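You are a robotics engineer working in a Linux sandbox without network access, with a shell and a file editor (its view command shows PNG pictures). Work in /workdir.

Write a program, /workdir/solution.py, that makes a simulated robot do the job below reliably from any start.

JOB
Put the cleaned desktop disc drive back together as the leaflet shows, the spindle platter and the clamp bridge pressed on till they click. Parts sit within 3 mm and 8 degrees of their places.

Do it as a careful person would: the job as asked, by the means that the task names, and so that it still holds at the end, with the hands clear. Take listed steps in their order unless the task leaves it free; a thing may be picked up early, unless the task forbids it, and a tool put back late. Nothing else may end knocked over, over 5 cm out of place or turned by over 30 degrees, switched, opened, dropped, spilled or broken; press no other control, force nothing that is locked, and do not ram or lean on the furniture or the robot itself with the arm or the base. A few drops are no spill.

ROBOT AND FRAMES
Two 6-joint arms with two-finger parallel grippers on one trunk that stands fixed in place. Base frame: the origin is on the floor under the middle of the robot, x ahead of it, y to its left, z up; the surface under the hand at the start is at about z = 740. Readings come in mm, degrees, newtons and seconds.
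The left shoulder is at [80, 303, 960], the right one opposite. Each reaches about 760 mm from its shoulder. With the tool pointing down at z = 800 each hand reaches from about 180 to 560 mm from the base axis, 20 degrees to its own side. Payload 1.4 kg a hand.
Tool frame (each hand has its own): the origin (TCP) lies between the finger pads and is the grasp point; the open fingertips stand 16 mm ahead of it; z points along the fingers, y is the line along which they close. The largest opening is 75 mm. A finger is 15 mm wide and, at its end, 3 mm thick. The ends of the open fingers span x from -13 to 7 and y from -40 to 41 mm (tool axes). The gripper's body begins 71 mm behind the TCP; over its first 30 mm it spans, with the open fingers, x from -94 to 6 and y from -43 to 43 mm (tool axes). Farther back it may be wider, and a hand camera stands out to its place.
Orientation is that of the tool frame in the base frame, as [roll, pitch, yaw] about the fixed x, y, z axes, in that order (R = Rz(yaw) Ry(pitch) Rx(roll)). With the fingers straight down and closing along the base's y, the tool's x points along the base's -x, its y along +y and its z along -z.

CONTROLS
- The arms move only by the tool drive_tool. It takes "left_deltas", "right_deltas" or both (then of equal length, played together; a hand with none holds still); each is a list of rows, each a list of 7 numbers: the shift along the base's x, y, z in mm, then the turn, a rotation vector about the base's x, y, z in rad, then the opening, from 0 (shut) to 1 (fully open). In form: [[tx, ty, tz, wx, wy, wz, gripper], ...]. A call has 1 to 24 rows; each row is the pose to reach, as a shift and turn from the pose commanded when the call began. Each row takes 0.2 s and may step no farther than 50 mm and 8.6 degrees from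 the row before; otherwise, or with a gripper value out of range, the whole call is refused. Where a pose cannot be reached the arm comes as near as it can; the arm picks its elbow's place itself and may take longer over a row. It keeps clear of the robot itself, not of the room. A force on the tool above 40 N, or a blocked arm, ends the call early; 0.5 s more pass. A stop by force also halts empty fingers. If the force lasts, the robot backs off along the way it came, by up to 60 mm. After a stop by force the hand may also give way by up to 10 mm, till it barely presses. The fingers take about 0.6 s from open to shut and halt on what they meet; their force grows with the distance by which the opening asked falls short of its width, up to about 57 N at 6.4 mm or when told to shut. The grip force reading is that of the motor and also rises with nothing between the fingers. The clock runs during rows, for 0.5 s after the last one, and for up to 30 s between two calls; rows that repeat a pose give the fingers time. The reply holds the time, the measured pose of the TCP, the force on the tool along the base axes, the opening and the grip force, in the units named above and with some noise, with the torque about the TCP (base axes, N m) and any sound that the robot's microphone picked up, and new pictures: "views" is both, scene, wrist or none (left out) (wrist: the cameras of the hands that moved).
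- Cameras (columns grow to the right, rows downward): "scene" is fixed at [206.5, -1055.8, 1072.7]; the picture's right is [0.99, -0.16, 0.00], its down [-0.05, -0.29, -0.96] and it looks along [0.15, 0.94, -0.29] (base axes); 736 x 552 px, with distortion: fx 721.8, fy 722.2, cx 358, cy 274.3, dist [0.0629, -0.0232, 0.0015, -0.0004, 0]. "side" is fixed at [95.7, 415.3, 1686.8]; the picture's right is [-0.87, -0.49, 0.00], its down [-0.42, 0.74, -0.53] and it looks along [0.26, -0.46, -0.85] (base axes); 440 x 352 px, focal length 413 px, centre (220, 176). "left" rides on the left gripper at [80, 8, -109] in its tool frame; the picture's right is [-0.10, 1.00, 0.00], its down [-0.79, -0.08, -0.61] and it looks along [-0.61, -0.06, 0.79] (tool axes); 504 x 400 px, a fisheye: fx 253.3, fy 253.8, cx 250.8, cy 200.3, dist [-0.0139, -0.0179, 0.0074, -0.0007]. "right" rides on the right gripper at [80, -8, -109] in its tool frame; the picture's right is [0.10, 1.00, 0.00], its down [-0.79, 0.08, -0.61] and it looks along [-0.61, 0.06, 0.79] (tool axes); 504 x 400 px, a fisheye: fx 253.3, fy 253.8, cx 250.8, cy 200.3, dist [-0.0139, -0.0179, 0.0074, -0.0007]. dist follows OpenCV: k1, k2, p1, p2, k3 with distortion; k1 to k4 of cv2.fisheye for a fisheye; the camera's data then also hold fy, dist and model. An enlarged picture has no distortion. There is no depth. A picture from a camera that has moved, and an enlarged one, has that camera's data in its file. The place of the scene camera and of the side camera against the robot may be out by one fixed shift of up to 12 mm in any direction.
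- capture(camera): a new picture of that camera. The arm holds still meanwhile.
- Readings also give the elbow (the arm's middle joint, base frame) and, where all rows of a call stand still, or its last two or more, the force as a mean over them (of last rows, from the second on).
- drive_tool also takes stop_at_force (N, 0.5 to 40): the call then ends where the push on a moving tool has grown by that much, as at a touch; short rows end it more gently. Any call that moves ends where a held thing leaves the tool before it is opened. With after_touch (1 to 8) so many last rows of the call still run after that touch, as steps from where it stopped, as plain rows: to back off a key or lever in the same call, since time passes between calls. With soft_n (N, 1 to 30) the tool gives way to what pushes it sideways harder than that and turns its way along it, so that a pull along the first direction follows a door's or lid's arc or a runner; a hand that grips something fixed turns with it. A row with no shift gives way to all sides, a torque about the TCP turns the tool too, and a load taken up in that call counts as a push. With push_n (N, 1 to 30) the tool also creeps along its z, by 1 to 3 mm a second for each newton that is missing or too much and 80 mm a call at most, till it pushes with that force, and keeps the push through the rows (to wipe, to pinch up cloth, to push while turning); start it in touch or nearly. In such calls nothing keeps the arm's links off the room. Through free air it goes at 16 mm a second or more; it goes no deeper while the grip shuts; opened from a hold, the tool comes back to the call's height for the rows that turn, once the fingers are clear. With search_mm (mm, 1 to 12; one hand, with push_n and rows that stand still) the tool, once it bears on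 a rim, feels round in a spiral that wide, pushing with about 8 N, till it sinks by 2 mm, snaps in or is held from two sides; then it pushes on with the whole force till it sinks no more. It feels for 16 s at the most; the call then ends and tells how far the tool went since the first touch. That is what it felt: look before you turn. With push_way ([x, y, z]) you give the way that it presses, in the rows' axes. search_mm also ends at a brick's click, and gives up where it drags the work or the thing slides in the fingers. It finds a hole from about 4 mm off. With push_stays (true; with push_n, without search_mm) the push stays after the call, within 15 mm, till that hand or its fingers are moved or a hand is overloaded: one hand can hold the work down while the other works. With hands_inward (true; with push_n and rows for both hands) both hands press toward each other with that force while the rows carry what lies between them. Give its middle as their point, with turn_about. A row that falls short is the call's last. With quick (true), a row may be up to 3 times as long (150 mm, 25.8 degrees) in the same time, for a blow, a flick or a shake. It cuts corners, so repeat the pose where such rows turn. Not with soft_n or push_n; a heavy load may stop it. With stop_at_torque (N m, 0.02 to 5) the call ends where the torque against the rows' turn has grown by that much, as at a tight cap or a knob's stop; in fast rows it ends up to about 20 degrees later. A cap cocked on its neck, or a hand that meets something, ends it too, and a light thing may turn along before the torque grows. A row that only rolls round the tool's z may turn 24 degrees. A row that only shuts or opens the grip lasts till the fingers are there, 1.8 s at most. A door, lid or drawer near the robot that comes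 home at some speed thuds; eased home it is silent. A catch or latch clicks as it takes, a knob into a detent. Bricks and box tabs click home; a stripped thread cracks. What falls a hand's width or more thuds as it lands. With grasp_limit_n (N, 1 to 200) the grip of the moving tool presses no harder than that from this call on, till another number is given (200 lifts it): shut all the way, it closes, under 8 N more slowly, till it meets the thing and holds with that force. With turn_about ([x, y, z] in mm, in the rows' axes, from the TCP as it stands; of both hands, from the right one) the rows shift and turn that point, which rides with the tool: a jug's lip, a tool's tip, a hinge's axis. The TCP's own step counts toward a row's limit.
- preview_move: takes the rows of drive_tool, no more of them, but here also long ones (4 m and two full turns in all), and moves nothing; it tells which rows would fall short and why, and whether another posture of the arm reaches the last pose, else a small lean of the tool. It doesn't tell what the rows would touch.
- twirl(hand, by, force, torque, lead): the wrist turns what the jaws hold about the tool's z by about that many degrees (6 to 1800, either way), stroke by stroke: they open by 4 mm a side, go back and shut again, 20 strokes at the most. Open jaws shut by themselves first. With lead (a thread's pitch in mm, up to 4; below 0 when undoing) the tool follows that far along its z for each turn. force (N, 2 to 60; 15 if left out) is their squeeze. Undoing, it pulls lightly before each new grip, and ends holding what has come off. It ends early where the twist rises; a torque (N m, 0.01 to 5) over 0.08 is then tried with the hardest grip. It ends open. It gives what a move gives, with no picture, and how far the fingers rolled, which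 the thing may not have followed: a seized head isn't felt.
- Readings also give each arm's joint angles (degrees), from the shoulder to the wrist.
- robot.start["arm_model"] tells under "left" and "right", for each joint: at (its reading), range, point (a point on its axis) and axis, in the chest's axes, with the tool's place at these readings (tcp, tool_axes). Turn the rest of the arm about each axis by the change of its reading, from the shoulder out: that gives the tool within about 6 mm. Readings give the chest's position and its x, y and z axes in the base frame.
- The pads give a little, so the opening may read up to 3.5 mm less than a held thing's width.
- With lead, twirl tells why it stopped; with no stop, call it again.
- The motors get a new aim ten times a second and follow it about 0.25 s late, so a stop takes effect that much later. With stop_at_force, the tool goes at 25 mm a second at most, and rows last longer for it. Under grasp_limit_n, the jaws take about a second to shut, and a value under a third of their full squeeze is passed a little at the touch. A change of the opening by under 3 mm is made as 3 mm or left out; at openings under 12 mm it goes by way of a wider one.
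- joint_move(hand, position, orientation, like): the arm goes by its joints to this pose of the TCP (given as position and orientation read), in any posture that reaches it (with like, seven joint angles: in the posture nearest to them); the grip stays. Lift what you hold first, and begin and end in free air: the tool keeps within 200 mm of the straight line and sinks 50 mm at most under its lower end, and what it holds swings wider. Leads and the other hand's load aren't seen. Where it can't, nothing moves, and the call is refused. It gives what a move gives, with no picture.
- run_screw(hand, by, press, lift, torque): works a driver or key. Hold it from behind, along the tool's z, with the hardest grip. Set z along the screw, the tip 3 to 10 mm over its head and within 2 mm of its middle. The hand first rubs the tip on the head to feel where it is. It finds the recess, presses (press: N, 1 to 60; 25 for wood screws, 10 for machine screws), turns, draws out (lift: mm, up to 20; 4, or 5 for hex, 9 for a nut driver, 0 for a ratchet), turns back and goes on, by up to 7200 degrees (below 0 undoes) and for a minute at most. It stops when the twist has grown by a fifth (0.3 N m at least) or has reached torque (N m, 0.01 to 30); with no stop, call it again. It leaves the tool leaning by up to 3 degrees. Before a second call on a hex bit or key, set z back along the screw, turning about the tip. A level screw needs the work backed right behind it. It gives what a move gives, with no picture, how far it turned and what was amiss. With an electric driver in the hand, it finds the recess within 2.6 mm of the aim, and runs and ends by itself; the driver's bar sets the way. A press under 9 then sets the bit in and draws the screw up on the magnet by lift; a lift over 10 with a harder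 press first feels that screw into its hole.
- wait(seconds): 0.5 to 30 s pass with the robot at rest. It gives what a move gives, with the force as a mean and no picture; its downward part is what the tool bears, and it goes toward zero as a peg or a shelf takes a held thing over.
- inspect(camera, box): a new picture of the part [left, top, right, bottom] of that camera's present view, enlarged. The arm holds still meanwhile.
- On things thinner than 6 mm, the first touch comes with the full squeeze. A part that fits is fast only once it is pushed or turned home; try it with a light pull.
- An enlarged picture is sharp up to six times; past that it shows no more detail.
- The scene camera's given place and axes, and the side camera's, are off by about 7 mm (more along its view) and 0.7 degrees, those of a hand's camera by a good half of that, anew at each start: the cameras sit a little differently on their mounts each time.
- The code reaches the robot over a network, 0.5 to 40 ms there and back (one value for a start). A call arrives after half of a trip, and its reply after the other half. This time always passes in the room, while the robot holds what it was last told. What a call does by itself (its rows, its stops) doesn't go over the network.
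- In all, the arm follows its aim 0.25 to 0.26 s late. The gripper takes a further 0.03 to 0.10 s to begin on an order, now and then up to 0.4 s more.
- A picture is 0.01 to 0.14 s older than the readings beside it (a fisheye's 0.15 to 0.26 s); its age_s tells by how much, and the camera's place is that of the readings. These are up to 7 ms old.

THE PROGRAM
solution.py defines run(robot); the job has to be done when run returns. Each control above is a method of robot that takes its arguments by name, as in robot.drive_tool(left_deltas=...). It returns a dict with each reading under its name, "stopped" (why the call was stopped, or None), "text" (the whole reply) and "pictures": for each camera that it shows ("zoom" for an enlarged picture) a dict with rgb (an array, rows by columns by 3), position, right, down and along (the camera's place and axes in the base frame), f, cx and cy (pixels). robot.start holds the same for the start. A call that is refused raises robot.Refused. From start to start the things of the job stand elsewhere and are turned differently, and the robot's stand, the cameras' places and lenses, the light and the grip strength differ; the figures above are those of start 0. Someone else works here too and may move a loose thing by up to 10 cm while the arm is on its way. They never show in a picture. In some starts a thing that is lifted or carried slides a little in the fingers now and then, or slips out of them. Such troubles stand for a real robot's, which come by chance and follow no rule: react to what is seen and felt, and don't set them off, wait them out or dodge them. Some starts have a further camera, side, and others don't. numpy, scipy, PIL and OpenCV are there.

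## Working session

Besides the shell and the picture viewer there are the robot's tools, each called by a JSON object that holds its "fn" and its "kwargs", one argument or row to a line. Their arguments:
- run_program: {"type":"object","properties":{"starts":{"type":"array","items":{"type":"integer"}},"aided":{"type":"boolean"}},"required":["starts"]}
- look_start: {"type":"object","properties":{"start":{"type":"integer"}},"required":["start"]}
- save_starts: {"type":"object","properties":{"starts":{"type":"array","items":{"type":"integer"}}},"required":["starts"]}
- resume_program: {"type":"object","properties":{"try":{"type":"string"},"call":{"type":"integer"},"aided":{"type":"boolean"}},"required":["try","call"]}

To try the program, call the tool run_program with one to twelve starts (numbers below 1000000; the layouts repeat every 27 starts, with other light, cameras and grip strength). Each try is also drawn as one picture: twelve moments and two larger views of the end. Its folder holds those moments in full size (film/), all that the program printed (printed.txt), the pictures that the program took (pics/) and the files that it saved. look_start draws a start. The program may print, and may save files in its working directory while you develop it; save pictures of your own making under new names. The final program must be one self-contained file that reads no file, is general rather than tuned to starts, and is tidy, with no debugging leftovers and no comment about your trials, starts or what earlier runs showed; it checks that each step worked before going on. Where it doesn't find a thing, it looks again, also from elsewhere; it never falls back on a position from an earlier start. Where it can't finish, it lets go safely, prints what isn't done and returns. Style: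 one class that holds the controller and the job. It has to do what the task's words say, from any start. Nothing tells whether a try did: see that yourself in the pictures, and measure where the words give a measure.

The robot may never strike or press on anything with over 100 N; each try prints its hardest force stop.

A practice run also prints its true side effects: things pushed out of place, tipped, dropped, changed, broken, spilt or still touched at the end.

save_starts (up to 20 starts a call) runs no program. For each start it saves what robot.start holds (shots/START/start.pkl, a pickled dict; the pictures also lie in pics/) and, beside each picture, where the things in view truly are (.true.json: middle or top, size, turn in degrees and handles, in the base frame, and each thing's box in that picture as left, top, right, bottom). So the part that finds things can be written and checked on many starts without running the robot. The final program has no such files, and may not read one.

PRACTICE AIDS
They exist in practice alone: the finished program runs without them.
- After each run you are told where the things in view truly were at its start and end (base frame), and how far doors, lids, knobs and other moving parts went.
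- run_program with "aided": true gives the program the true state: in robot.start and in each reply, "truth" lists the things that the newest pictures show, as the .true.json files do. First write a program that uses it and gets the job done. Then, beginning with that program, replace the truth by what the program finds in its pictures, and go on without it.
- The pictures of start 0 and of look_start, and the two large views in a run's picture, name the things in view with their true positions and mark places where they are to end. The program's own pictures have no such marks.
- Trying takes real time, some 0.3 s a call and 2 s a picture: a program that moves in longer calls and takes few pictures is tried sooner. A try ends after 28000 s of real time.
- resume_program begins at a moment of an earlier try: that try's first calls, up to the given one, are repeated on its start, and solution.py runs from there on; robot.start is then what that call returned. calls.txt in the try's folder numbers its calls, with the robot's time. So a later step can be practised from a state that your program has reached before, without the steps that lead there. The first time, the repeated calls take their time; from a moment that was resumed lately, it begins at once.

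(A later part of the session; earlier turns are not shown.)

```bash
cd /workdir && cat src/c_fit.py src/d_arm.py
```

```text
# ---------------------------------------------------------------- fitting models to pictures

DARK_LEVEL = 12
COLOUR_METRIC = 2.5 * np.eye(3) - 2.0 / 3


def view_of(picture):
    """An enlarged picture, which has no distortion, made ready for fitting."""
    image = picture['rgb'].astype(np.float32)
    return Record(image=image, smooth=cv2.GaussianBlur(image, (0, 0), 0.7), f=picture['f'],
                  centre=np.array([picture['cx'], picture['cy']]) - 0.5,
                  size=np.array(image.shape[1::-1]), slopes={})


def project(view, points):
    return view.f * points[..., :2] / np.maximum(points[..., 2:], 1) + view.centre


def rays_through(view, pixels):
    return unit(np.c_[(pixels - view.centre) / view.f, np.ones(len(pixels))])


def pixel_normals(view, place, points, tangents):
    pixels = project(view, apply(place, points))
    along = unit(project(view, apply(place, points + 0.1 * tangents)) - pixels)
    return pixels, np.c_[-along[:, 1], along[:, 0]]


def expected_edges(view, body, place, others, blur=1.0, gap=7.0, margin=0):
    """The edges of a model that should show, with the colour step across each."""
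    scale = np.linalg.norm(apply(place, body.centre)) / view.f
    points, tangents = outline(body, inverse(place)[:3, 3], gap * scale)
    pixels, normals = pixel_normals(view, place, points, tangents)
    seen = apply(place, points)
    index = np.flatnonzero(np.all((pixels > 3 - margin) & (pixels < view.size - 4 + margin), 1) & (seen[:, 2] > 20))
    pixels, normals, depth = pixels[index], normals[index], np.linalg.norm(seen[index], axis=1)
    sides = np.vstack([pixels + blur * normals, pixels - blur * normals, pixels])
    distance, colour, owner = cast([(body, place)] + others, rays_through(view, sides))
    distance, owner, colour = distance.reshape(3, -1) - depth, owner.reshape(3, -1), colour.reshape(3, -1, 3)
    step = colour[0] - colour[1]
    slack = (0.25 + 3.5 * blur * depth / view.f) * np.where(owner[:2] == 0, 6, 2)
    shown = (distance[2] > -0.15) & (distance[:2] > -slack).all(0)
    contrast = np.linalg.norm(step @ COLOUR_METRIC, axis=1)
    keep = np.flatnonzero(shown & (contrast > 0.03))
    return Record(index=index[keep], points=points[index[keep]], tangents=tangents[index[keep]],
                  pixels=pixels[keep], normals=normals[keep], step=step[keep],
                  weight=np.clip(contrast[keep] / 0.5, 0.2, 1), spacing=gap * scale, grain=body.grain / scale)


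def slopes_at(view, level):
    """Slopes of the log colour in a picture shrunk level times, padded with zeros."""
    if level not in view.slopes:
        small = cv2.resize(view.image, None, fx=1 / level, fy=1 / level, interpolation=cv2.INTER_AREA)
        small = np.log(cv2.GaussianBlur(small, (0, 0), 0.9) + DARK_LEVEL) @ COLOUR_METRIC.astype(np.float32)
        dy, dx = np.gradient(small, axis=(0, 1))
        view.slopes[level] = np.pad(np.concatenate([dx, dy], 2), ((1, 1), (1, 1), (0, 0)))
    return view.slopes[level]


def best_shift(view, edges, pixels, reach, level):
    """Score and shift at which edges expected at these pixels agree best with the picture."""
    slopes = slopes_at(view, level)
    wanted = unit(edges.step @ COLOUR_METRIC)
    wanted = np.c_[wanted * edges.normals[:, :1], wanted * edges.normals[:, 1:]].astype(np.float32)
    steps = np.arange(-int(reach / level) - 1, int(reach / level) + 2)
    cells = np.rint((pixels + 0.5) / level + 0.5).astype(int)
    columns = np.clip(cells[:, 0, None] + steps, 0, slopes.shape[1] - 1)
    rows = np.clip(cells[:, 1, None] + steps, 0, slopes.shape[0] - 1)
    patches = slopes.reshape(-1, 6).take(rows[:, :, None] * slopes.shape[1] + columns[:, None, :], axis=0)
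    agree = (patches.reshape(len(cells), -1, 6) @ wanted[:, :, None])[..., 0]
    score = edges.weight @ np.clip(agree / 0.1, -0.5, 1) / (edges.weight.sum() + 3)
    row, column = divmod(int(score.argmax()), len(steps))
    return score.max(), level * np.array([steps[column], steps[row]], float)


def edge_candidates(view, edges, pixels, normals, reach):
    """Offsets and merits of the edges that the picture shows along each normal."""
    offsets = np.arange(-reach - 2.0, reach + 2.1, 0.5)
    along = np.c_[normals[:, 1], -normals[:, 0]]
    profile = 0
    asides = np.linspace(-1, 1, 7 if edges.grain else 3) * max(1.2, 0.43 * edges.grain)
    for aside in asides:
        grid = ((pixels + aside * along)[:, None] + offsets[:, None] * normals[:, None]).astype(np.float32)
        profile = profile + cv2.remap(view.smooth, grid, None, cv2.INTER_CUBIC, borderMode=cv2.BORDER_REPLICATE)
    profile /= len(asides)
    strength = np.linalg.norm(profile[:, 2:] - profile[:, :-2], axis=2)
    before, middle, after = strength[:, 2:-4], strength[:, 3:-3], strength[:, 4:-2]
    step = (np.log(np.maximum(profile[:, 7:-1], 0) + DARK_LEVEL)
            - np.log(np.maximum(profile[:, 1:-7], 0) + DARK_LEVEL)) @ COLOUR_METRIC
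    size = np.linalg.norm(step, axis=2)
    likeness = (unit(step) * unit(edges.step @ COLOUR_METRIC)[:, None]).sum(2)
    trust = edges.weight[:, None] ** 2
    merit = size ** 2 / (size ** 2 + 0.12 ** 2) * (trust * np.clip(0.45 + 0.7 * likeness, 0, 1) + (1 - trust) * 0.8)
    merit *= (middle >= before) & (middle > after) & (middle > 1.5)
    vertex = 0.25 * (before - after) / np.minimum(before - 2 * middle + after, -1e-6)
    return offsets[4:-4] + np.clip(vertex, -0.5, 0.5), merit


def pixel_jacobian(view, place, points, normals):
    """How far a small step of the pose moves each point along its picture normal."""
    seen = apply(place, points)
    pull = np.c_[normals, -(normals * seen[:, :2]).sum(1) / seen[:, 2]] * (view.f / seen[:, 2:])
    pull = pull @ place[:3, :3]
    return np.c_[pull, np.cross(points, pull)]


def refine(view, body, place, prior, covariance, others, reach):
    """Pull a pose onto the picture's edges; gives the pose, its information and the match."""
    stiffness = np.linalg.inv(covariance)
    for reach in [r for r in (reach, reach / 2) if r > 3.5] + [3, 2]:
        edges = expected_edges(view, body, place, others, blur=max(1.0, reach / 5))
        if len(edges.points) < 8:
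            return None
        pixels, normals = edges.pixels, edges.normals
        offsets, merit = edge_candidates(view, edges, pixels, normals, reach)
        rows = np.arange(len(pixels))
        scale = view.f / np.linalg.norm(apply(place, body.centre))
        share = edges.weight * min(1.0, 60 / edges.weight.sum())
        for width in reach * np.array([0.6, 0.45, 0.35, 0.3]):
            moved = ((project(view, apply(place, edges.points)) - pixels) * normals).sum(1)
            miss = offsets - moved[:, None]
            belief = merit * np.exp(-0.5 * (miss / width) ** 2)
            chosen = belief.argmax(1)
            miss, belief = miss[rows, chosen], belief[rows, chosen]
            weight = share * belief / (belief + 0.25) / (0.3 ** 2 + (0.07 * scale) ** 2 + (0.4 * width) ** 2)
            jacobian = pixel_jacobian(view, place, edges.points, normals)
            information = jacobian.T @ (jacobian * weight[:, None])
            pull = jacobian.T @ (weight * miss)
            step = np.linalg.solve(information + stiffness, pull + stiffness @ step_between(place, prior))
            place = nudged(place, step)
    found = merit[rows, chosen] * np.exp(-0.5 * (miss / (0.9 + 0.08 * scale)) ** 2)
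    middle = edges.points.mean(0)
    sight = np.r_[middle - inverse(place)[:3, 3], 0, 0, 0]
    vague = body.vagueness + 0.25 / scale
    scatter = np.cov(edges.points.T)
    turns = vague ** 2 * np.linalg.inv((np.trace(scatter) + 0.1) * np.eye(3) - scatter) * 2 / 3
    bias = adjoint(pose(middle)) @ (spread(0.1, 0.15) + block_diag(np.zeros((3, 3)), turns)) @ adjoint(pose(middle)).T
    bias += np.outer(sight, sight) * vague ** 2 / np.trace(scatter)
    return Record(place=place, bias=bias, information=information, pull=pull - information @ step, edges=edges,
                  match=edges.weight @ np.minimum(found / 0.6, 1) / edges.weight.sum(),
                  support=edges.weight.sum(), miss=miss, weight=weight, normals=normals)


def rough_fits(view, body, prior, covariance, others):
    """Scored poses from a coarse search over the ways in which the prior may be wrong."""
    points = outline(body, inverse(prior)[:3, 3], body.radius / 10)[0]
    seen = apply(prior, points)
    points = points[(np.abs(project(view, seen) / view.size - 0.5) < 0.6).all(1) & (seen[:, 2] > 30)]
    if len(points) < 4:
        return []
    values, vectors = np.linalg.eigh(covariance)
    root = vectors * np.sqrt(np.maximum(values, 0))
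    motion = np.stack([pixel_jacobian(view, prior, points, np.tile(axis, (len(points), 1))) @ root
                       for axis in np.eye(2)], 1)
    slide = motion.mean(0)
    _, warps, ways = np.linalg.svd((motion - slide).reshape(-1, 6) / np.sqrt(len(points)), full_matrices=False)
    reach = 3 * np.linalg.norm(slide, 2)
    size = np.linalg.norm(project(view, apply(prior, points)).std(0))
    if reach < 4 and warps[0] < 1.5:
        return [Record(score=0, start=prior, reach=4)]
    for level in range(1, 9):
        counts = np.minimum(np.rint(0.8 * warps[:3] / level), 3).astype(int)
        if (reach < 13 * level and np.prod(2 * counts + 1) <= 9) or size < 9 * (level + 1):
            break
    reach = min(reach, 24 * level)
    edges = expected_edges(view, body, prior, others, 1.2 * level, max(5.0, size / 6), reach / 2)
    if len(edges.points) < 8:
        return []
    starts = []
    for guess in itertools.product(*(range(-n, n + 1) for n in counts)):
        guess = np.array(guess) * 2.5 * level / warps[:3]
        if guess @ guess < 9:
            place = nudged(prior, root @ (guess @ ways[:3]))
            pixels = project(view, apply(place, edges.points))
            middle = (pixels - edges.pixels).mean(0)
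            score, shift = best_shift(view, edges, pixels - middle, reach, level)
            start = shifted(place, np.r_[shift - middle, 0] * apply(place, edges.points)[:, 2].mean() / view.f)
            starts.append(Record(score=score - 0.004 * guess @ guess, start=start,
                                 reach=np.clip(2.5 * level + 1, 4, 14)))
    return sorted(starts, key=lambda start: -start.score)[:2]


def depth_doubt(place, share):
    """The covariance of a pose in a camera's frame whose distance may be off by this share."""
    sight = np.r_[inverse(place)[:3, 3], 0, 0, 0]
    return share ** 2 * np.outer(sight, sight)


def best_of(fits):
    return max(filter(None, fits), key=lambda each: each.match, default=None)


def fit(view, body, prior, covariance, others=()):
    """Find a model near a prior pose in the camera's frame; after a poor match, search again more finely."""
    def fits_from(place, share):
        starts = rough_fits(view, body, place, share * covariance, others)
        return [refine(view, body, start.start, prior, covariance, others, start.reach)
                for start in starts if start.score >= starts[0].score - 0.07]

    others = list(others)
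    best = best_of(fits_from(prior, 1))
    if best and 0.3 < best.match < 0.72:
        best = best_of([best, *fits_from(prior, 0.1), *fits_from(best.place, 0.1)])
    return best


# ---------------------------------------------------------------- arms

JOINTS = [0, 1, 3, 4, 5, 6]
# An arm's unknown errors: joint zeros, joint gains, sag, its base, play at the tool, the camera's mount.
ZEROS, GAINS, SAG, BASE, PLAY, MOUNT = (slice(a, b) for a, b in zip((0, 6, 12, 15, 21, 27), (6, 12, 15, 21, 27, 33)))
ARM_DOUBTS = np.r_[np.radians([0.8, 1.0, 1.0, 3.5, 2.5, 4.5]), np.radians([0.9] * 6), np.radians([0.5] * 3),
                   [5, 4, 4], np.radians([0.2] * 3), [1.5] * 3, np.radians([0.35] * 3), [4.5] * 3, np.radians([0.5] * 3)]
MIDDLE_POSTURE = np.radians([0, 40, 75, 55, 90, 0])
# Friction keeps a motor short of its aim by a share of the move, up to a limit; a link trails its motor by the slack.
LAG_SHARE, LAG_LIMIT = np.array([0.6, 0.83, 0.35, 0.2, 0.85, 0.8]), np.radians([0.2, 0.49, 0.2, 0.13, 0.22, 0.2])
STIFFNESS = np.array([75e3, 75e3, 68e3, 10e3, 10e3, 10e3])
# An arm is never stretched beyond a reserve of its reach; near that it is slow to come to rest.
RESERVE, RESTLESS = 6, 20
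SLACK = np.radians([0.147, 0, 0, 0, 0.045, 0])
# The camera and the corners of the gripper's body, and the x or else the z that keeps each clear of the robot's stand.
BULGES = np.array([(80, 0, -109, 1)] + [(x, y, -71, 1) for x in (-94, 6) for y in (-43, 43)])
STAND_FRONT, STAND_TOP = np.array([[198] + [180] * 4, [868] + [912] * 4])


def turns_about(axis, angles):
    """A stack of poses that turn about the x, y or z axis (0, 1, 2)."""
    poses = np.tile(np.eye(4), (*np.shape(angles), 1, 1))
    i, j = (axis + 1) % 3, (axis + 2) % 3
    poses[..., i, i] = poses[..., j, j] = np.cos(angles)
    poses[..., j, i], poses[..., i, j] = np.sin(angles), -np.sin(angles)
    return poses


def links_of(description, chest):
    """Link lengths and joint limits from the robot's description of an arm."""
    base, shoulder, elbow, wrist, swing, roll = np.array(description['point'])[JOINTS] + chest
    at, axis = np.radians(description['at'])[JOINTS], np.array(description['axis'][5])
    centre = swing + axis * ((roll - swing) @ axis)
    forearm = wrist - elbow
    return Record(base=np.r_[base[:2], shoulder[2]], shoulder=np.linalg.norm((shoulder - base)[:2]),
                  upper=np.linalg.norm(elbow - shoulder), fore=np.linalg.norm(forearm),
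                  bend=at[1] + at[2] - np.arccos(unit(forearm)[2]), wrist=np.linalg.norm(centre - wrist),
                  hand=np.array(description['tool_axes']) @ (description['tcp'] + chest - centre),
                  limits=np.radians(description['range'])[JOINTS])


def link_spans(links, joints):
    """The outward and upward spans of the upper arm, the forearm and the wrist."""
    slopes = np.cumsum(joints[..., 1:4], -1) - [0, links.bend, 0]
    lengths = [links.upper, links.fore, links.wrist]
    return np.sin(slopes) * lengths, np.cos(slopes) * lengths


def forward(links, joints):
    """Tool poses for joint angles, one or a stack of them."""
    out, up = link_spans(links, joints)
    tool = (turns_about(1, joints[..., 1:4].sum(-1)) @ turns_about(0, np.pi / 2 - joints[..., 4])
            @ turns_about(2, -joints[..., 5]))
    tool[..., 0, 3], tool[..., 2, 3] = links.shoulder + out.sum(-1), up.sum(-1)
    return pose(links.base) @ turns_about(2, -joints[..., 0]) @ tool @ pose(links.hand)


def backward(links, tools, reserve=0):
    """Joint angles that come nearest to tool poses with some mm of reach in reserve, and the reach left over."""
    wrist = pose(-links.base) @ tools @ pose(-links.hand)
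    swing = -np.arctan2(wrist[..., 1, 3], wrist[..., 0, 3])
    wrist = turns_about(2, swing) @ wrist
    pitch = np.arctan2(wrist[..., 0, 2], wrist[..., 2, 2]) % (2 * np.pi)
    out = wrist[..., 0, 3] - links.shoulder - links.wrist * np.sin(pitch)
    up = wrist[..., 2, 3] - links.wrist * np.cos(pitch)
    spare = links.upper + links.fore - np.hypot(out, up)
    span = links.upper + links.fore - np.maximum(spare, reserve)
    fold = np.arccos(np.clip((span ** 2 - links.upper ** 2 - links.fore ** 2) / (2 * links.upper * links.fore), -1, 1))
    lift = np.arctan2(out, up) - np.arctan2(links.fore * np.sin(fold), links.upper + links.fore * np.cos(fold))
    joints = np.stack([swing, lift, fold + links.bend, pitch - lift - fold - links.bend,
                       np.arccos(np.clip(-wrist[..., 1, 2], -1, 1)),
                       -np.arctan2(wrist[..., 1, 0], wrist[..., 1, 1])], -1)
    return joints, spare


def first_doubt(links, joints):
    """The covariance of an arm's errors: they turn the tool by degrees, yet hardly shift it where it starts."""
    mix = np.diag(ARM_DOUBTS)
    swings = forward(links, joints + np.diag(ARM_DOUBTS[ZEROS]) / 100) - forward(links, joints)
    mix[BASE][:3, ZEROS] = -100 * swings[:, :3, 3].T
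    return mix @ mix.T


def joint_errors(arm, joints, errors):
    levers = np.cumsum(link_spans(arm.links, joints)[0][..., ::-1], -1)[..., ::-1] / 400
    offsets = errors[ZEROS] + errors[GAINS] * (joints - MIDDLE_POSTURE)
    offsets[..., 1:4] += errors[SAG] * levers
    return offsets


def base_error(arm, errors):
    return nudged(pose(arm.links.base), errors[BASE]) @ pose(-arm.links.base)


def tool_at(arm, joints, errors=None):
    """Where the tool truly is at these joint readings."""
    errors = arm.errors if errors is None else errors
    tool = forward(arm.links, joints + joint_errors(arm, joints, errors))
    return nudged(base_error(arm, errors) @ tool, errors[PLAY])


def joints_for(arm, tools):
    """The joint readings at which the tool truly has these poses, and the reach left over."""
    true, spare = backward(arm.links, nudged(inverse(base_error(arm, arm.errors)) @ tools, -arm.errors[PLAY]), RESERVE)
    joints = true - joint_errors(arm, true, arm.errors)
    joints = true - joint_errors(arm, joints, arm.errors)
    return joints, np.minimum(spare, span_left(arm.links, joints))


def aims_along(arm, path):
    """The motor angles that take the links along a path, and the aims that take the motors there."""
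    def strokes(angles, now):
        return angles - np.vstack([now, now, now, now, angles])[:len(angles)]

    motors = path + SLACK * np.tanh(strokes(path, arm.joints) / np.radians(0.04))
    moves, lag = strokes(motors, arm.motors), 0
    for _ in range(12):
        lag = LAG_LIMIT * np.tanh(LAG_SHARE * (moves + lag) / LAG_LIMIT)
    return motors, motors + lag


def follow(arm, motors):
    """Take note of new motor angles and of the slack that they take up."""
    arm.motors, arm.joints = motors, np.clip(arm.joints, motors - SLACK, motors + SLACK)


def joint_travel(first, second):
    return np.degrees(np.abs(first - second)) @ [1, 1, 1, 0.5, 0.4, 0.4]


def span_left(links, joints):
    fold = np.maximum(joints[..., 2] - links.bend, 0)
    return links.upper + links.fore - np.hypot(links.upper + links.fore * np.cos(fold), links.fore * np.sin(fold))


def lack(amount, plenty):
    return np.maximum(0, 1 - amount / plenty) ** 2


def posture_cost(arm, tools):
    """How awkward these tool poses are for an arm; infinite where it cannot hold them."""
    joints, spare = joints_for(arm, tools)
    both = np.stack([joints, joints + joint_errors(arm, joints, arm.errors)])
    margin = np.degrees(np.minimum(both - arm.links.limits[:, 0], arm.links.limits[:, 1] - both)).min(0)
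    margin[..., 2] = 3 * (153 - np.degrees(joints[..., 2]))
    across, bulges = -arm.side * tools[..., 1, 3], tools @ BULGES.T
    room = np.maximum(bulges[..., 0, :] - STAND_FRONT, bulges[..., 2, :] - STAND_TOP).min(-1) - arm.berth
    cost = (2 * lack(margin, 20).sum(-1) + 2 * lack(spare, 35) + 12 * lack(spare, RESTLESS) + lack(room, 15)
            + 0.15 * joints[..., 5] ** 2 + (joints[..., 4] - np.pi / 2) ** 2 + 0.5 * np.maximum(0, across / 100) ** 2)
    return np.where((margin.min(-1) > 4) & (spare > RESERVE) & (across < 170) & (room > 0), cost, np.inf)


def fisheye_pixels(lens, points):
    across = np.hypot(points[:, 0], points[:, 1]) + 1e-9
    angle = np.minimum(np.arctan2(across, points[:, 2]), 1.4)
    bent = angle * np.polyval([*lens['dist'][::-1], 1], angle ** 2)
    return points[:, :2] * (bent / across)[:, None] * [lens['f'], lens['fy']] + [lens['cx'], lens['cy']]


def fisheye_rays(lens, step):
    """The directions of a coarse grid of a wide picture's pixels."""
    rows, columns = np.mgrid[step / 2:len(lens['rgb']):step, step / 2:len(lens['rgb'][0]):step]
    x, y = (columns - lens['cx']) / lens['f'], (rows - lens['cy']) / lens['fy']
    bent = np.hypot(x, y) + 1e-9
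    angle = bent / np.polyval([*lens['dist'][::-1], 1], bent ** 2)
    return np.dstack([x / bent * np.sin(angle), y / bent * np.sin(angle), np.cos(angle)])


def camera_place(picture):
    axes = np.c_[picture['right'], picture['down'], picture['along']]
    return pose(picture['position'], Rotation.from_matrix(axes).as_matrix())


def read_tool(reply, hand):
    axes = Rotation.from_euler('xyz', reply[hand + '_orientation'], degrees=True).as_matrix()
    return pose(reply[hand + '_position'], axes)


def adjoint(matrix):
    """Turns a small step given in a pose's own axes into the same step in the outer frame."""
    axes = matrix[:3, :3]
    return np.block([[axes, np.cross(matrix[:3, 3], axes.T).T], [np.zeros((3, 3)), axes]])
```

```bash
cd /workdir && cat src/e_space.py src/e_spot.py; awk 'length>120{print FILENAME":"FNR": "length}' src/*.py | tr '\n' ' '
```

```text
# ---------------------------------------------------------------- room for the gripper

TIGHT, ROOMY, WIDE = 1.5, 5.0, 13.0
FINGER_GAP, HOVER = 4.5, 32.0
TILTS = (-10, 0, 10, 20, 28, 35, 41, 46, 50, 53)
DOWNWARD = pose(axes=np.diag([-1.0, 1.0, -1.0]))


def reliefs_of(body):
    """Height maps of a model with 1 mm cells, widened by each of the three margins."""
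    corner = np.floor(body.low[:2]) - WIDE - 2
    x, y = np.mgrid[corner[0]:body.high[0] + WIDE + 3, corner[1]:body.high[1] + WIDE + 3]
    rays = unit(np.c_[x.ravel(), y.ravel(), np.full(x.size, -1e5)])
    drops = np.concatenate([cast_on_model(body, np.array([0, 0, 1e5]), part)[0] * -part[:, 2]
                            for part in np.array_split(rays, len(rays) // 2000 + 1)])
    heights = np.maximum(1e5 - drops, -1e3).reshape(x.shape).astype(np.float32)
    return Record(corner=corner, maps={margin: cv2.dilate(heights, round_mask(margin)) for margin in (TIGHT, ROOMY, WIDE)})


def round_mask(radius):
    steps = np.arange(-int(radius), int(radius) + 1)
    return (np.hypot(steps, steps[:, None]) <= radius).astype(np.uint8)


def cell_values(grid, cells):
    cells = np.rint(cells).astype(int)
    return grid[np.clip(cells[..., 0], 0, grid.shape[0] - 1), np.clip(cells[..., 1], 0, grid.shape[1] - 1)]


def gaps_over(reliefs, place, points, margin):
    """How far points are above a part that stands at this place."""
    local = apply(inverse(place), points)
    return local[..., 2] - cell_values(reliefs.maps[margin], local[..., :2] - reliefs.corner)


@functools.lru_cache(maxsize=None)
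def gripper_points(opening):
    """Points on the underside of the gripper and its camera, in the tool's frame."""
    points = []
    for z in np.r_[15.5:-12:-3, -16:-51:-6]:
        back = np.interp(-z, [-16, 30, 50], [-6, -52, -94])
        thick = np.interp(-z, [-16, 10, 30, 50], [2.9, 7.4, 15.4, 21])
        for x in np.linspace(back, 6, 4 if z > 15 else 3):
            points += [(x, side * (opening / 2 + t), z) for side in (-1, 1) for t in (0, thick)]
    points += [(x, y, -53) for x in np.linspace(-96, 8, 8) for y in np.linspace(-60, 60, 9)]
    points += [(80 + 0.79 * v - 0.61 * w, u, -109 + 0.61 * v + 0.79 * w)
               for u in np.linspace(-28, 28, 5) for v in (-16, 0, 16) for w in (-26, 0)]
    return np.array(points)


def leaning(x, z, tilt):
    """A tool pose with the fingers down, and turned towards +x by tilt degrees."""
    return pose((x, 0, z), rotation([0, -np.radians(tilt), 0])) @ DOWNWARD


def tool_for_grip(grip, yaw, tilt):
    """The tool's pose on a part, leaning by tilt degrees about the closing line."""
    sine, cosine = np.sin(np.radians(tilt)), np.cos(np.radians(tilt))
    corner = 6.5 * np.sign(tilt) * (1 - max(0, 1 - abs(tilt) / 45) / cosine)
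    ahead = corner * cosine - 16 * sine
    below = 16 * cosine + 6.5 * abs(sine) - 0.8 * abs(sine * cosine)
    return pose(grip.point, yaw=yaw) @ leaning(ahead, below, tilt)


def grasps_of(grips, reliefs, pitch):
    """All grasps of a part, one for each pitch degrees of yaw, and the families that hold it in the same way."""
    grasps, families = [], {}
    for number, grip in enumerate(grips):
        opening = min(75.0, grip.width + 2 * FINGER_GAP)
        points = np.vstack([gripper_points(opening), gripper_points(grip.width + 4)[:60]])
        for tilt, turn in itertools.product(TILTS, range(0, 360, pitch)):
            tool = tool_for_grip(grip, grip.across + 90 + turn, tilt)
            if gaps_over(reliefs, np.eye(4), apply(tool, gripper_points(opening)), TIGHT).min() > 0:
                families.setdefault((number, tilt, turn * (pitch == 180)), []).append(len(grasps))
                closing = np.r_[tool[:3, 1], 0, 0, 0]
                grasps.append(Record(
                    tool=tool, points=apply(tool, points), tilt=tilt, width=grip.width, opening=opening,
                    level=grip.point[2], lever=np.hypot(*grip.point[:2]), cost=grip.cost + ((tilt - 5) / 35) ** 2,
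                    upset=spread(0.5, (1, 1, 2)) + 2 * np.outer(closing, closing)))
    return grasps, [np.array(family) for family in families.values()]


def holds(kind, costs):
    """The least of the grasps' costs in each family."""
    return np.minimum.reduceat(costs, [family[0] for family in kind.families], axis=-1)


def squashed(thing, share):
    """The model of a held thing, flattened between the fingers to a share of its width if it is soft."""
    body, across = thing.kind.body, np.r_[thing.pose[1, :3], 0]
    warp = np.eye(4) - np.clip(1.03 - 1.07 * share, 0, 0.3) * np.outer(across, across)
    return warped(body, warp, vagueness=0.3) if thing.kind.soft else body


def levelled(place, height):
    """The pose stood upright at a height."""
    return pose((*place[:2, 3], height), yaw=yaw_of(place))


def thinned(tools, shift=33, turn=6.5):
    """Few enough of a path's poses to drive it at a good pace."""
    kept = [tools[0]]
    for tool, ahead in zip(tools[1:], tools[2:]):
        step = step_between(kept[-1], ahead)
        if np.linalg.norm(step[:3]) > shift or np.degrees(np.linalg.norm(step[3:])) > turn:
            kept.append(tool)
    return kept + [tools[-1]]


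def paced(tools, shift, turn):
    """The poses after the first, filled in so that no step is longer than shift mm or turn degrees."""
    path = []
    for first, second in zip(tools, tools[1:]):
        run, spin = second[:3, 3] - first[:3, 3], rotation_vector(second[:3, :3] @ first[:3, :3].T)
        count = int(max(np.linalg.norm(run) / shift, np.degrees(np.linalg.norm(spin)) / turn)) + 1
        path += [pose(first[:3, 3] + run * share, rotation(spin * share) @ first[:3, :3])
                 for share in np.arange(1, count + 1) / count]
    return path


# ---------------------------------------------------------------- spotting parts in a wide picture

BENCH_LOW, BENCH_HIGH = np.array([170.0, -690.0]), np.array([840.0, 690.0])
TABLE, LIGHT, BLACKISH, REDDISH = range(4)
# Hues, as blue over red and green over both, with their classes: table, grey, red, orange, yellow, green, blue.
HUES = np.array([(0.5, 0.05, TABLE), (0.08, 0.02, LIGHT), (-0.3, -0.22, REDDISH), (-0.9, -0.42, REDDISH),
                 (-0.6, 0.0, 4), (-1.2, 0.14, 4), (-0.6, 0.24, 5), (-1.2, 0.5, 5), (0.25, 0.35, 6), (1.0, 0.02, 7)])


def colour_classes(logs, darkest_grey, lightest_black):
    """One layer for each class of colour, from log colours that are balanced on the table."""
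    red, green, blue = np.moveaxis(logs, -1, 0)[..., None]
    distance = (blue - red - HUES[:, 0]) ** 2 + 3 * (green - (red + blue) / 2 - HUES[:, 1]) ** 2
    layers = HUES[distance.argmin(-1), 2:] == np.arange(8)
    layers[..., BLACKISH] = (logs.mean(-1) < lightest_black) & (layers[..., LIGHT] | layers[..., TABLE])
    layers[..., :BLACKISH] &= logs.mean(-1, keepdims=True) > darkest_grey
    return layers


def classify(rgb):
    """The classes of colour in a wide picture, after evening out its light on the table."""
    image = cv2.GaussianBlur(rgb.astype(np.float32), (0, 0), 0.7)
    bluish = (image[..., 2] > 1.2 * image[..., 0] + 5) & (image[..., 2] > image[..., 1])
    if bluish.any():
        image *= TABLE_BLUE / np.median(image[bluish], axis=0)
    logs = np.log(image + DARK_LEVEL)
    table = colour_classes(logs, 4.2, 0)[..., TABLE:TABLE + 1].astype(np.float32)
    excess = table * (logs - np.log(np.add(TABLE_BLUE, DARK_LEVEL))).astype(np.float32)
    light = cv2.GaussianBlur(excess, (0, 0), 16) / (cv2.GaussianBlur(table, (0, 0), 16)[..., None] + 0.03)
    return colour_classes(logs - light, 4.3, 4.6)


def bench_points(cell, height):
    x, y = np.mgrid[BENCH_LOW[0]:BENCH_HIGH[0]:cell, BENCH_LOW[1]:BENCH_HIGH[1]:cell]
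    return np.dstack([x, y, np.full(x.shape, height)])


def from_above(layers, lens, camera, points):
    """A wide picture's layers at a grid of points; empty where the view is too flat."""
    pixels = fisheye_pixels(lens, apply(inverse(camera), points.reshape(-1, 3))).reshape(*points.shape[:2], 2)
    pixels[unit(points - camera[:3, 3])[..., 2] > -0.47] = -9
    return cv2.remap(layers.astype(np.float32), (pixels - 0.5).astype(np.float32), None, cv2.INTER_LINEAR)


def stencils_of(scene, cell, yaws):
    """For each yaw, where each class of colour lies on and around some models seen from above."""
    half = int((scene[0][0].radius + 12) / cell)
    x, y = np.mgrid[-half:half + 1, -half:half + 1] * cell
    rays, stencils = unit(np.c_[x.ravel(), y.ravel(), np.full(x.size, -1e4)]), []
    for yaw in yaws:
        _, logs, owner = cast([(body, pose((0, 0, -1e4), yaw=yaw) @ place) for body, place in scene], rays)
        image = cv2.GaussianBlur(np.exp(logs).reshape(*x.shape, 3), (0, 0), 2.6 / cell)
        layers = colour_classes(np.log(image), 4.65, 4.65)
        outside = ndimage.distance_transform_edt(~ndimage.binary_fill_holes(owner.reshape(x.shape) >= 0))
        layers[..., TABLE] = (outside > 1.5) & (outside < 4.5)
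        stencils.append(cv2.GaussianBlur(layers.astype(np.float32), (0, 0), 0.7) ** 2 * layers)
    return stencils


def likeness(layers, stencil):
    """How well a stencil's colours are all found, around each cell of the layers."""
    areas = stencil.sum((0, 1))
    shares = np.sqrt(areas) * (areas > max(2.5, 0.015 * areas.sum()))
    total = 0
    for layer in np.flatnonzero(shares):
        found = cv2.filter2D(layers[..., layer], -1, stencil[..., layer] / areas[layer], borderType=cv2.BORDER_CONSTANT)
        total = total + shares[layer] / shares.sum() * np.log(0.05 + 0.95 * np.maximum(found, 0))
    return np.exp(total)


def spot(layers, lens, camera, kind, scene):
    """Scored places at which a wide picture may show a kind of part; scene holds it and what sits on it."""
    cell, rest = np.clip(kind.body.radius / 14, 1.5, 5), TABLE_Z + kind.rest
    points = bench_points(cell, rest + 0.6 * kind.body.high[2])
    above = from_above(layers, lens, camera, points)
    yaws = range(0, 360 // len(kind.turns), 15) if kind.turns else [0]
    scores = np.array([likeness(above, stencil) for stencil in stencils_of(scene, cell, yaws)])
    best = scores.max(0)
    peaks = np.argwhere((best > 0.5) & (best == ndimage.maximum_filter(best, int(1.5 * kind.body.radius / cell))))
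    return [Record(kind=kind, score=best[i, j], place=pose((*points[i, j, :2], rest), yaw=yaws[scores[:, i, j].argmax()]))
            for i, j in peaks]
src/b_parts.py:160: 121 src/b_parts.py:177: 121 src/b_parts.py:179: 122 src/d_arm.py:9: 121 src/e_space.py:19: 123 src/e_spot.py:82: 122 src/f_core.py:12: 129 src/f_core.py:137: 124 src/h_find.py:38: 128 src/h_find.py:56: 123 src/h_find.py:173: 123 src/h_find.py:181: 122 src/i_plan.py:30: 127 src/i_plan.py:32: 130 src/i_plan.py:43: 126 src/i_plan.py:55: 125 src/i_plan.py:122: 125 src/i_plan.py:137: 122 src/j_handle.py:102: 121 
```

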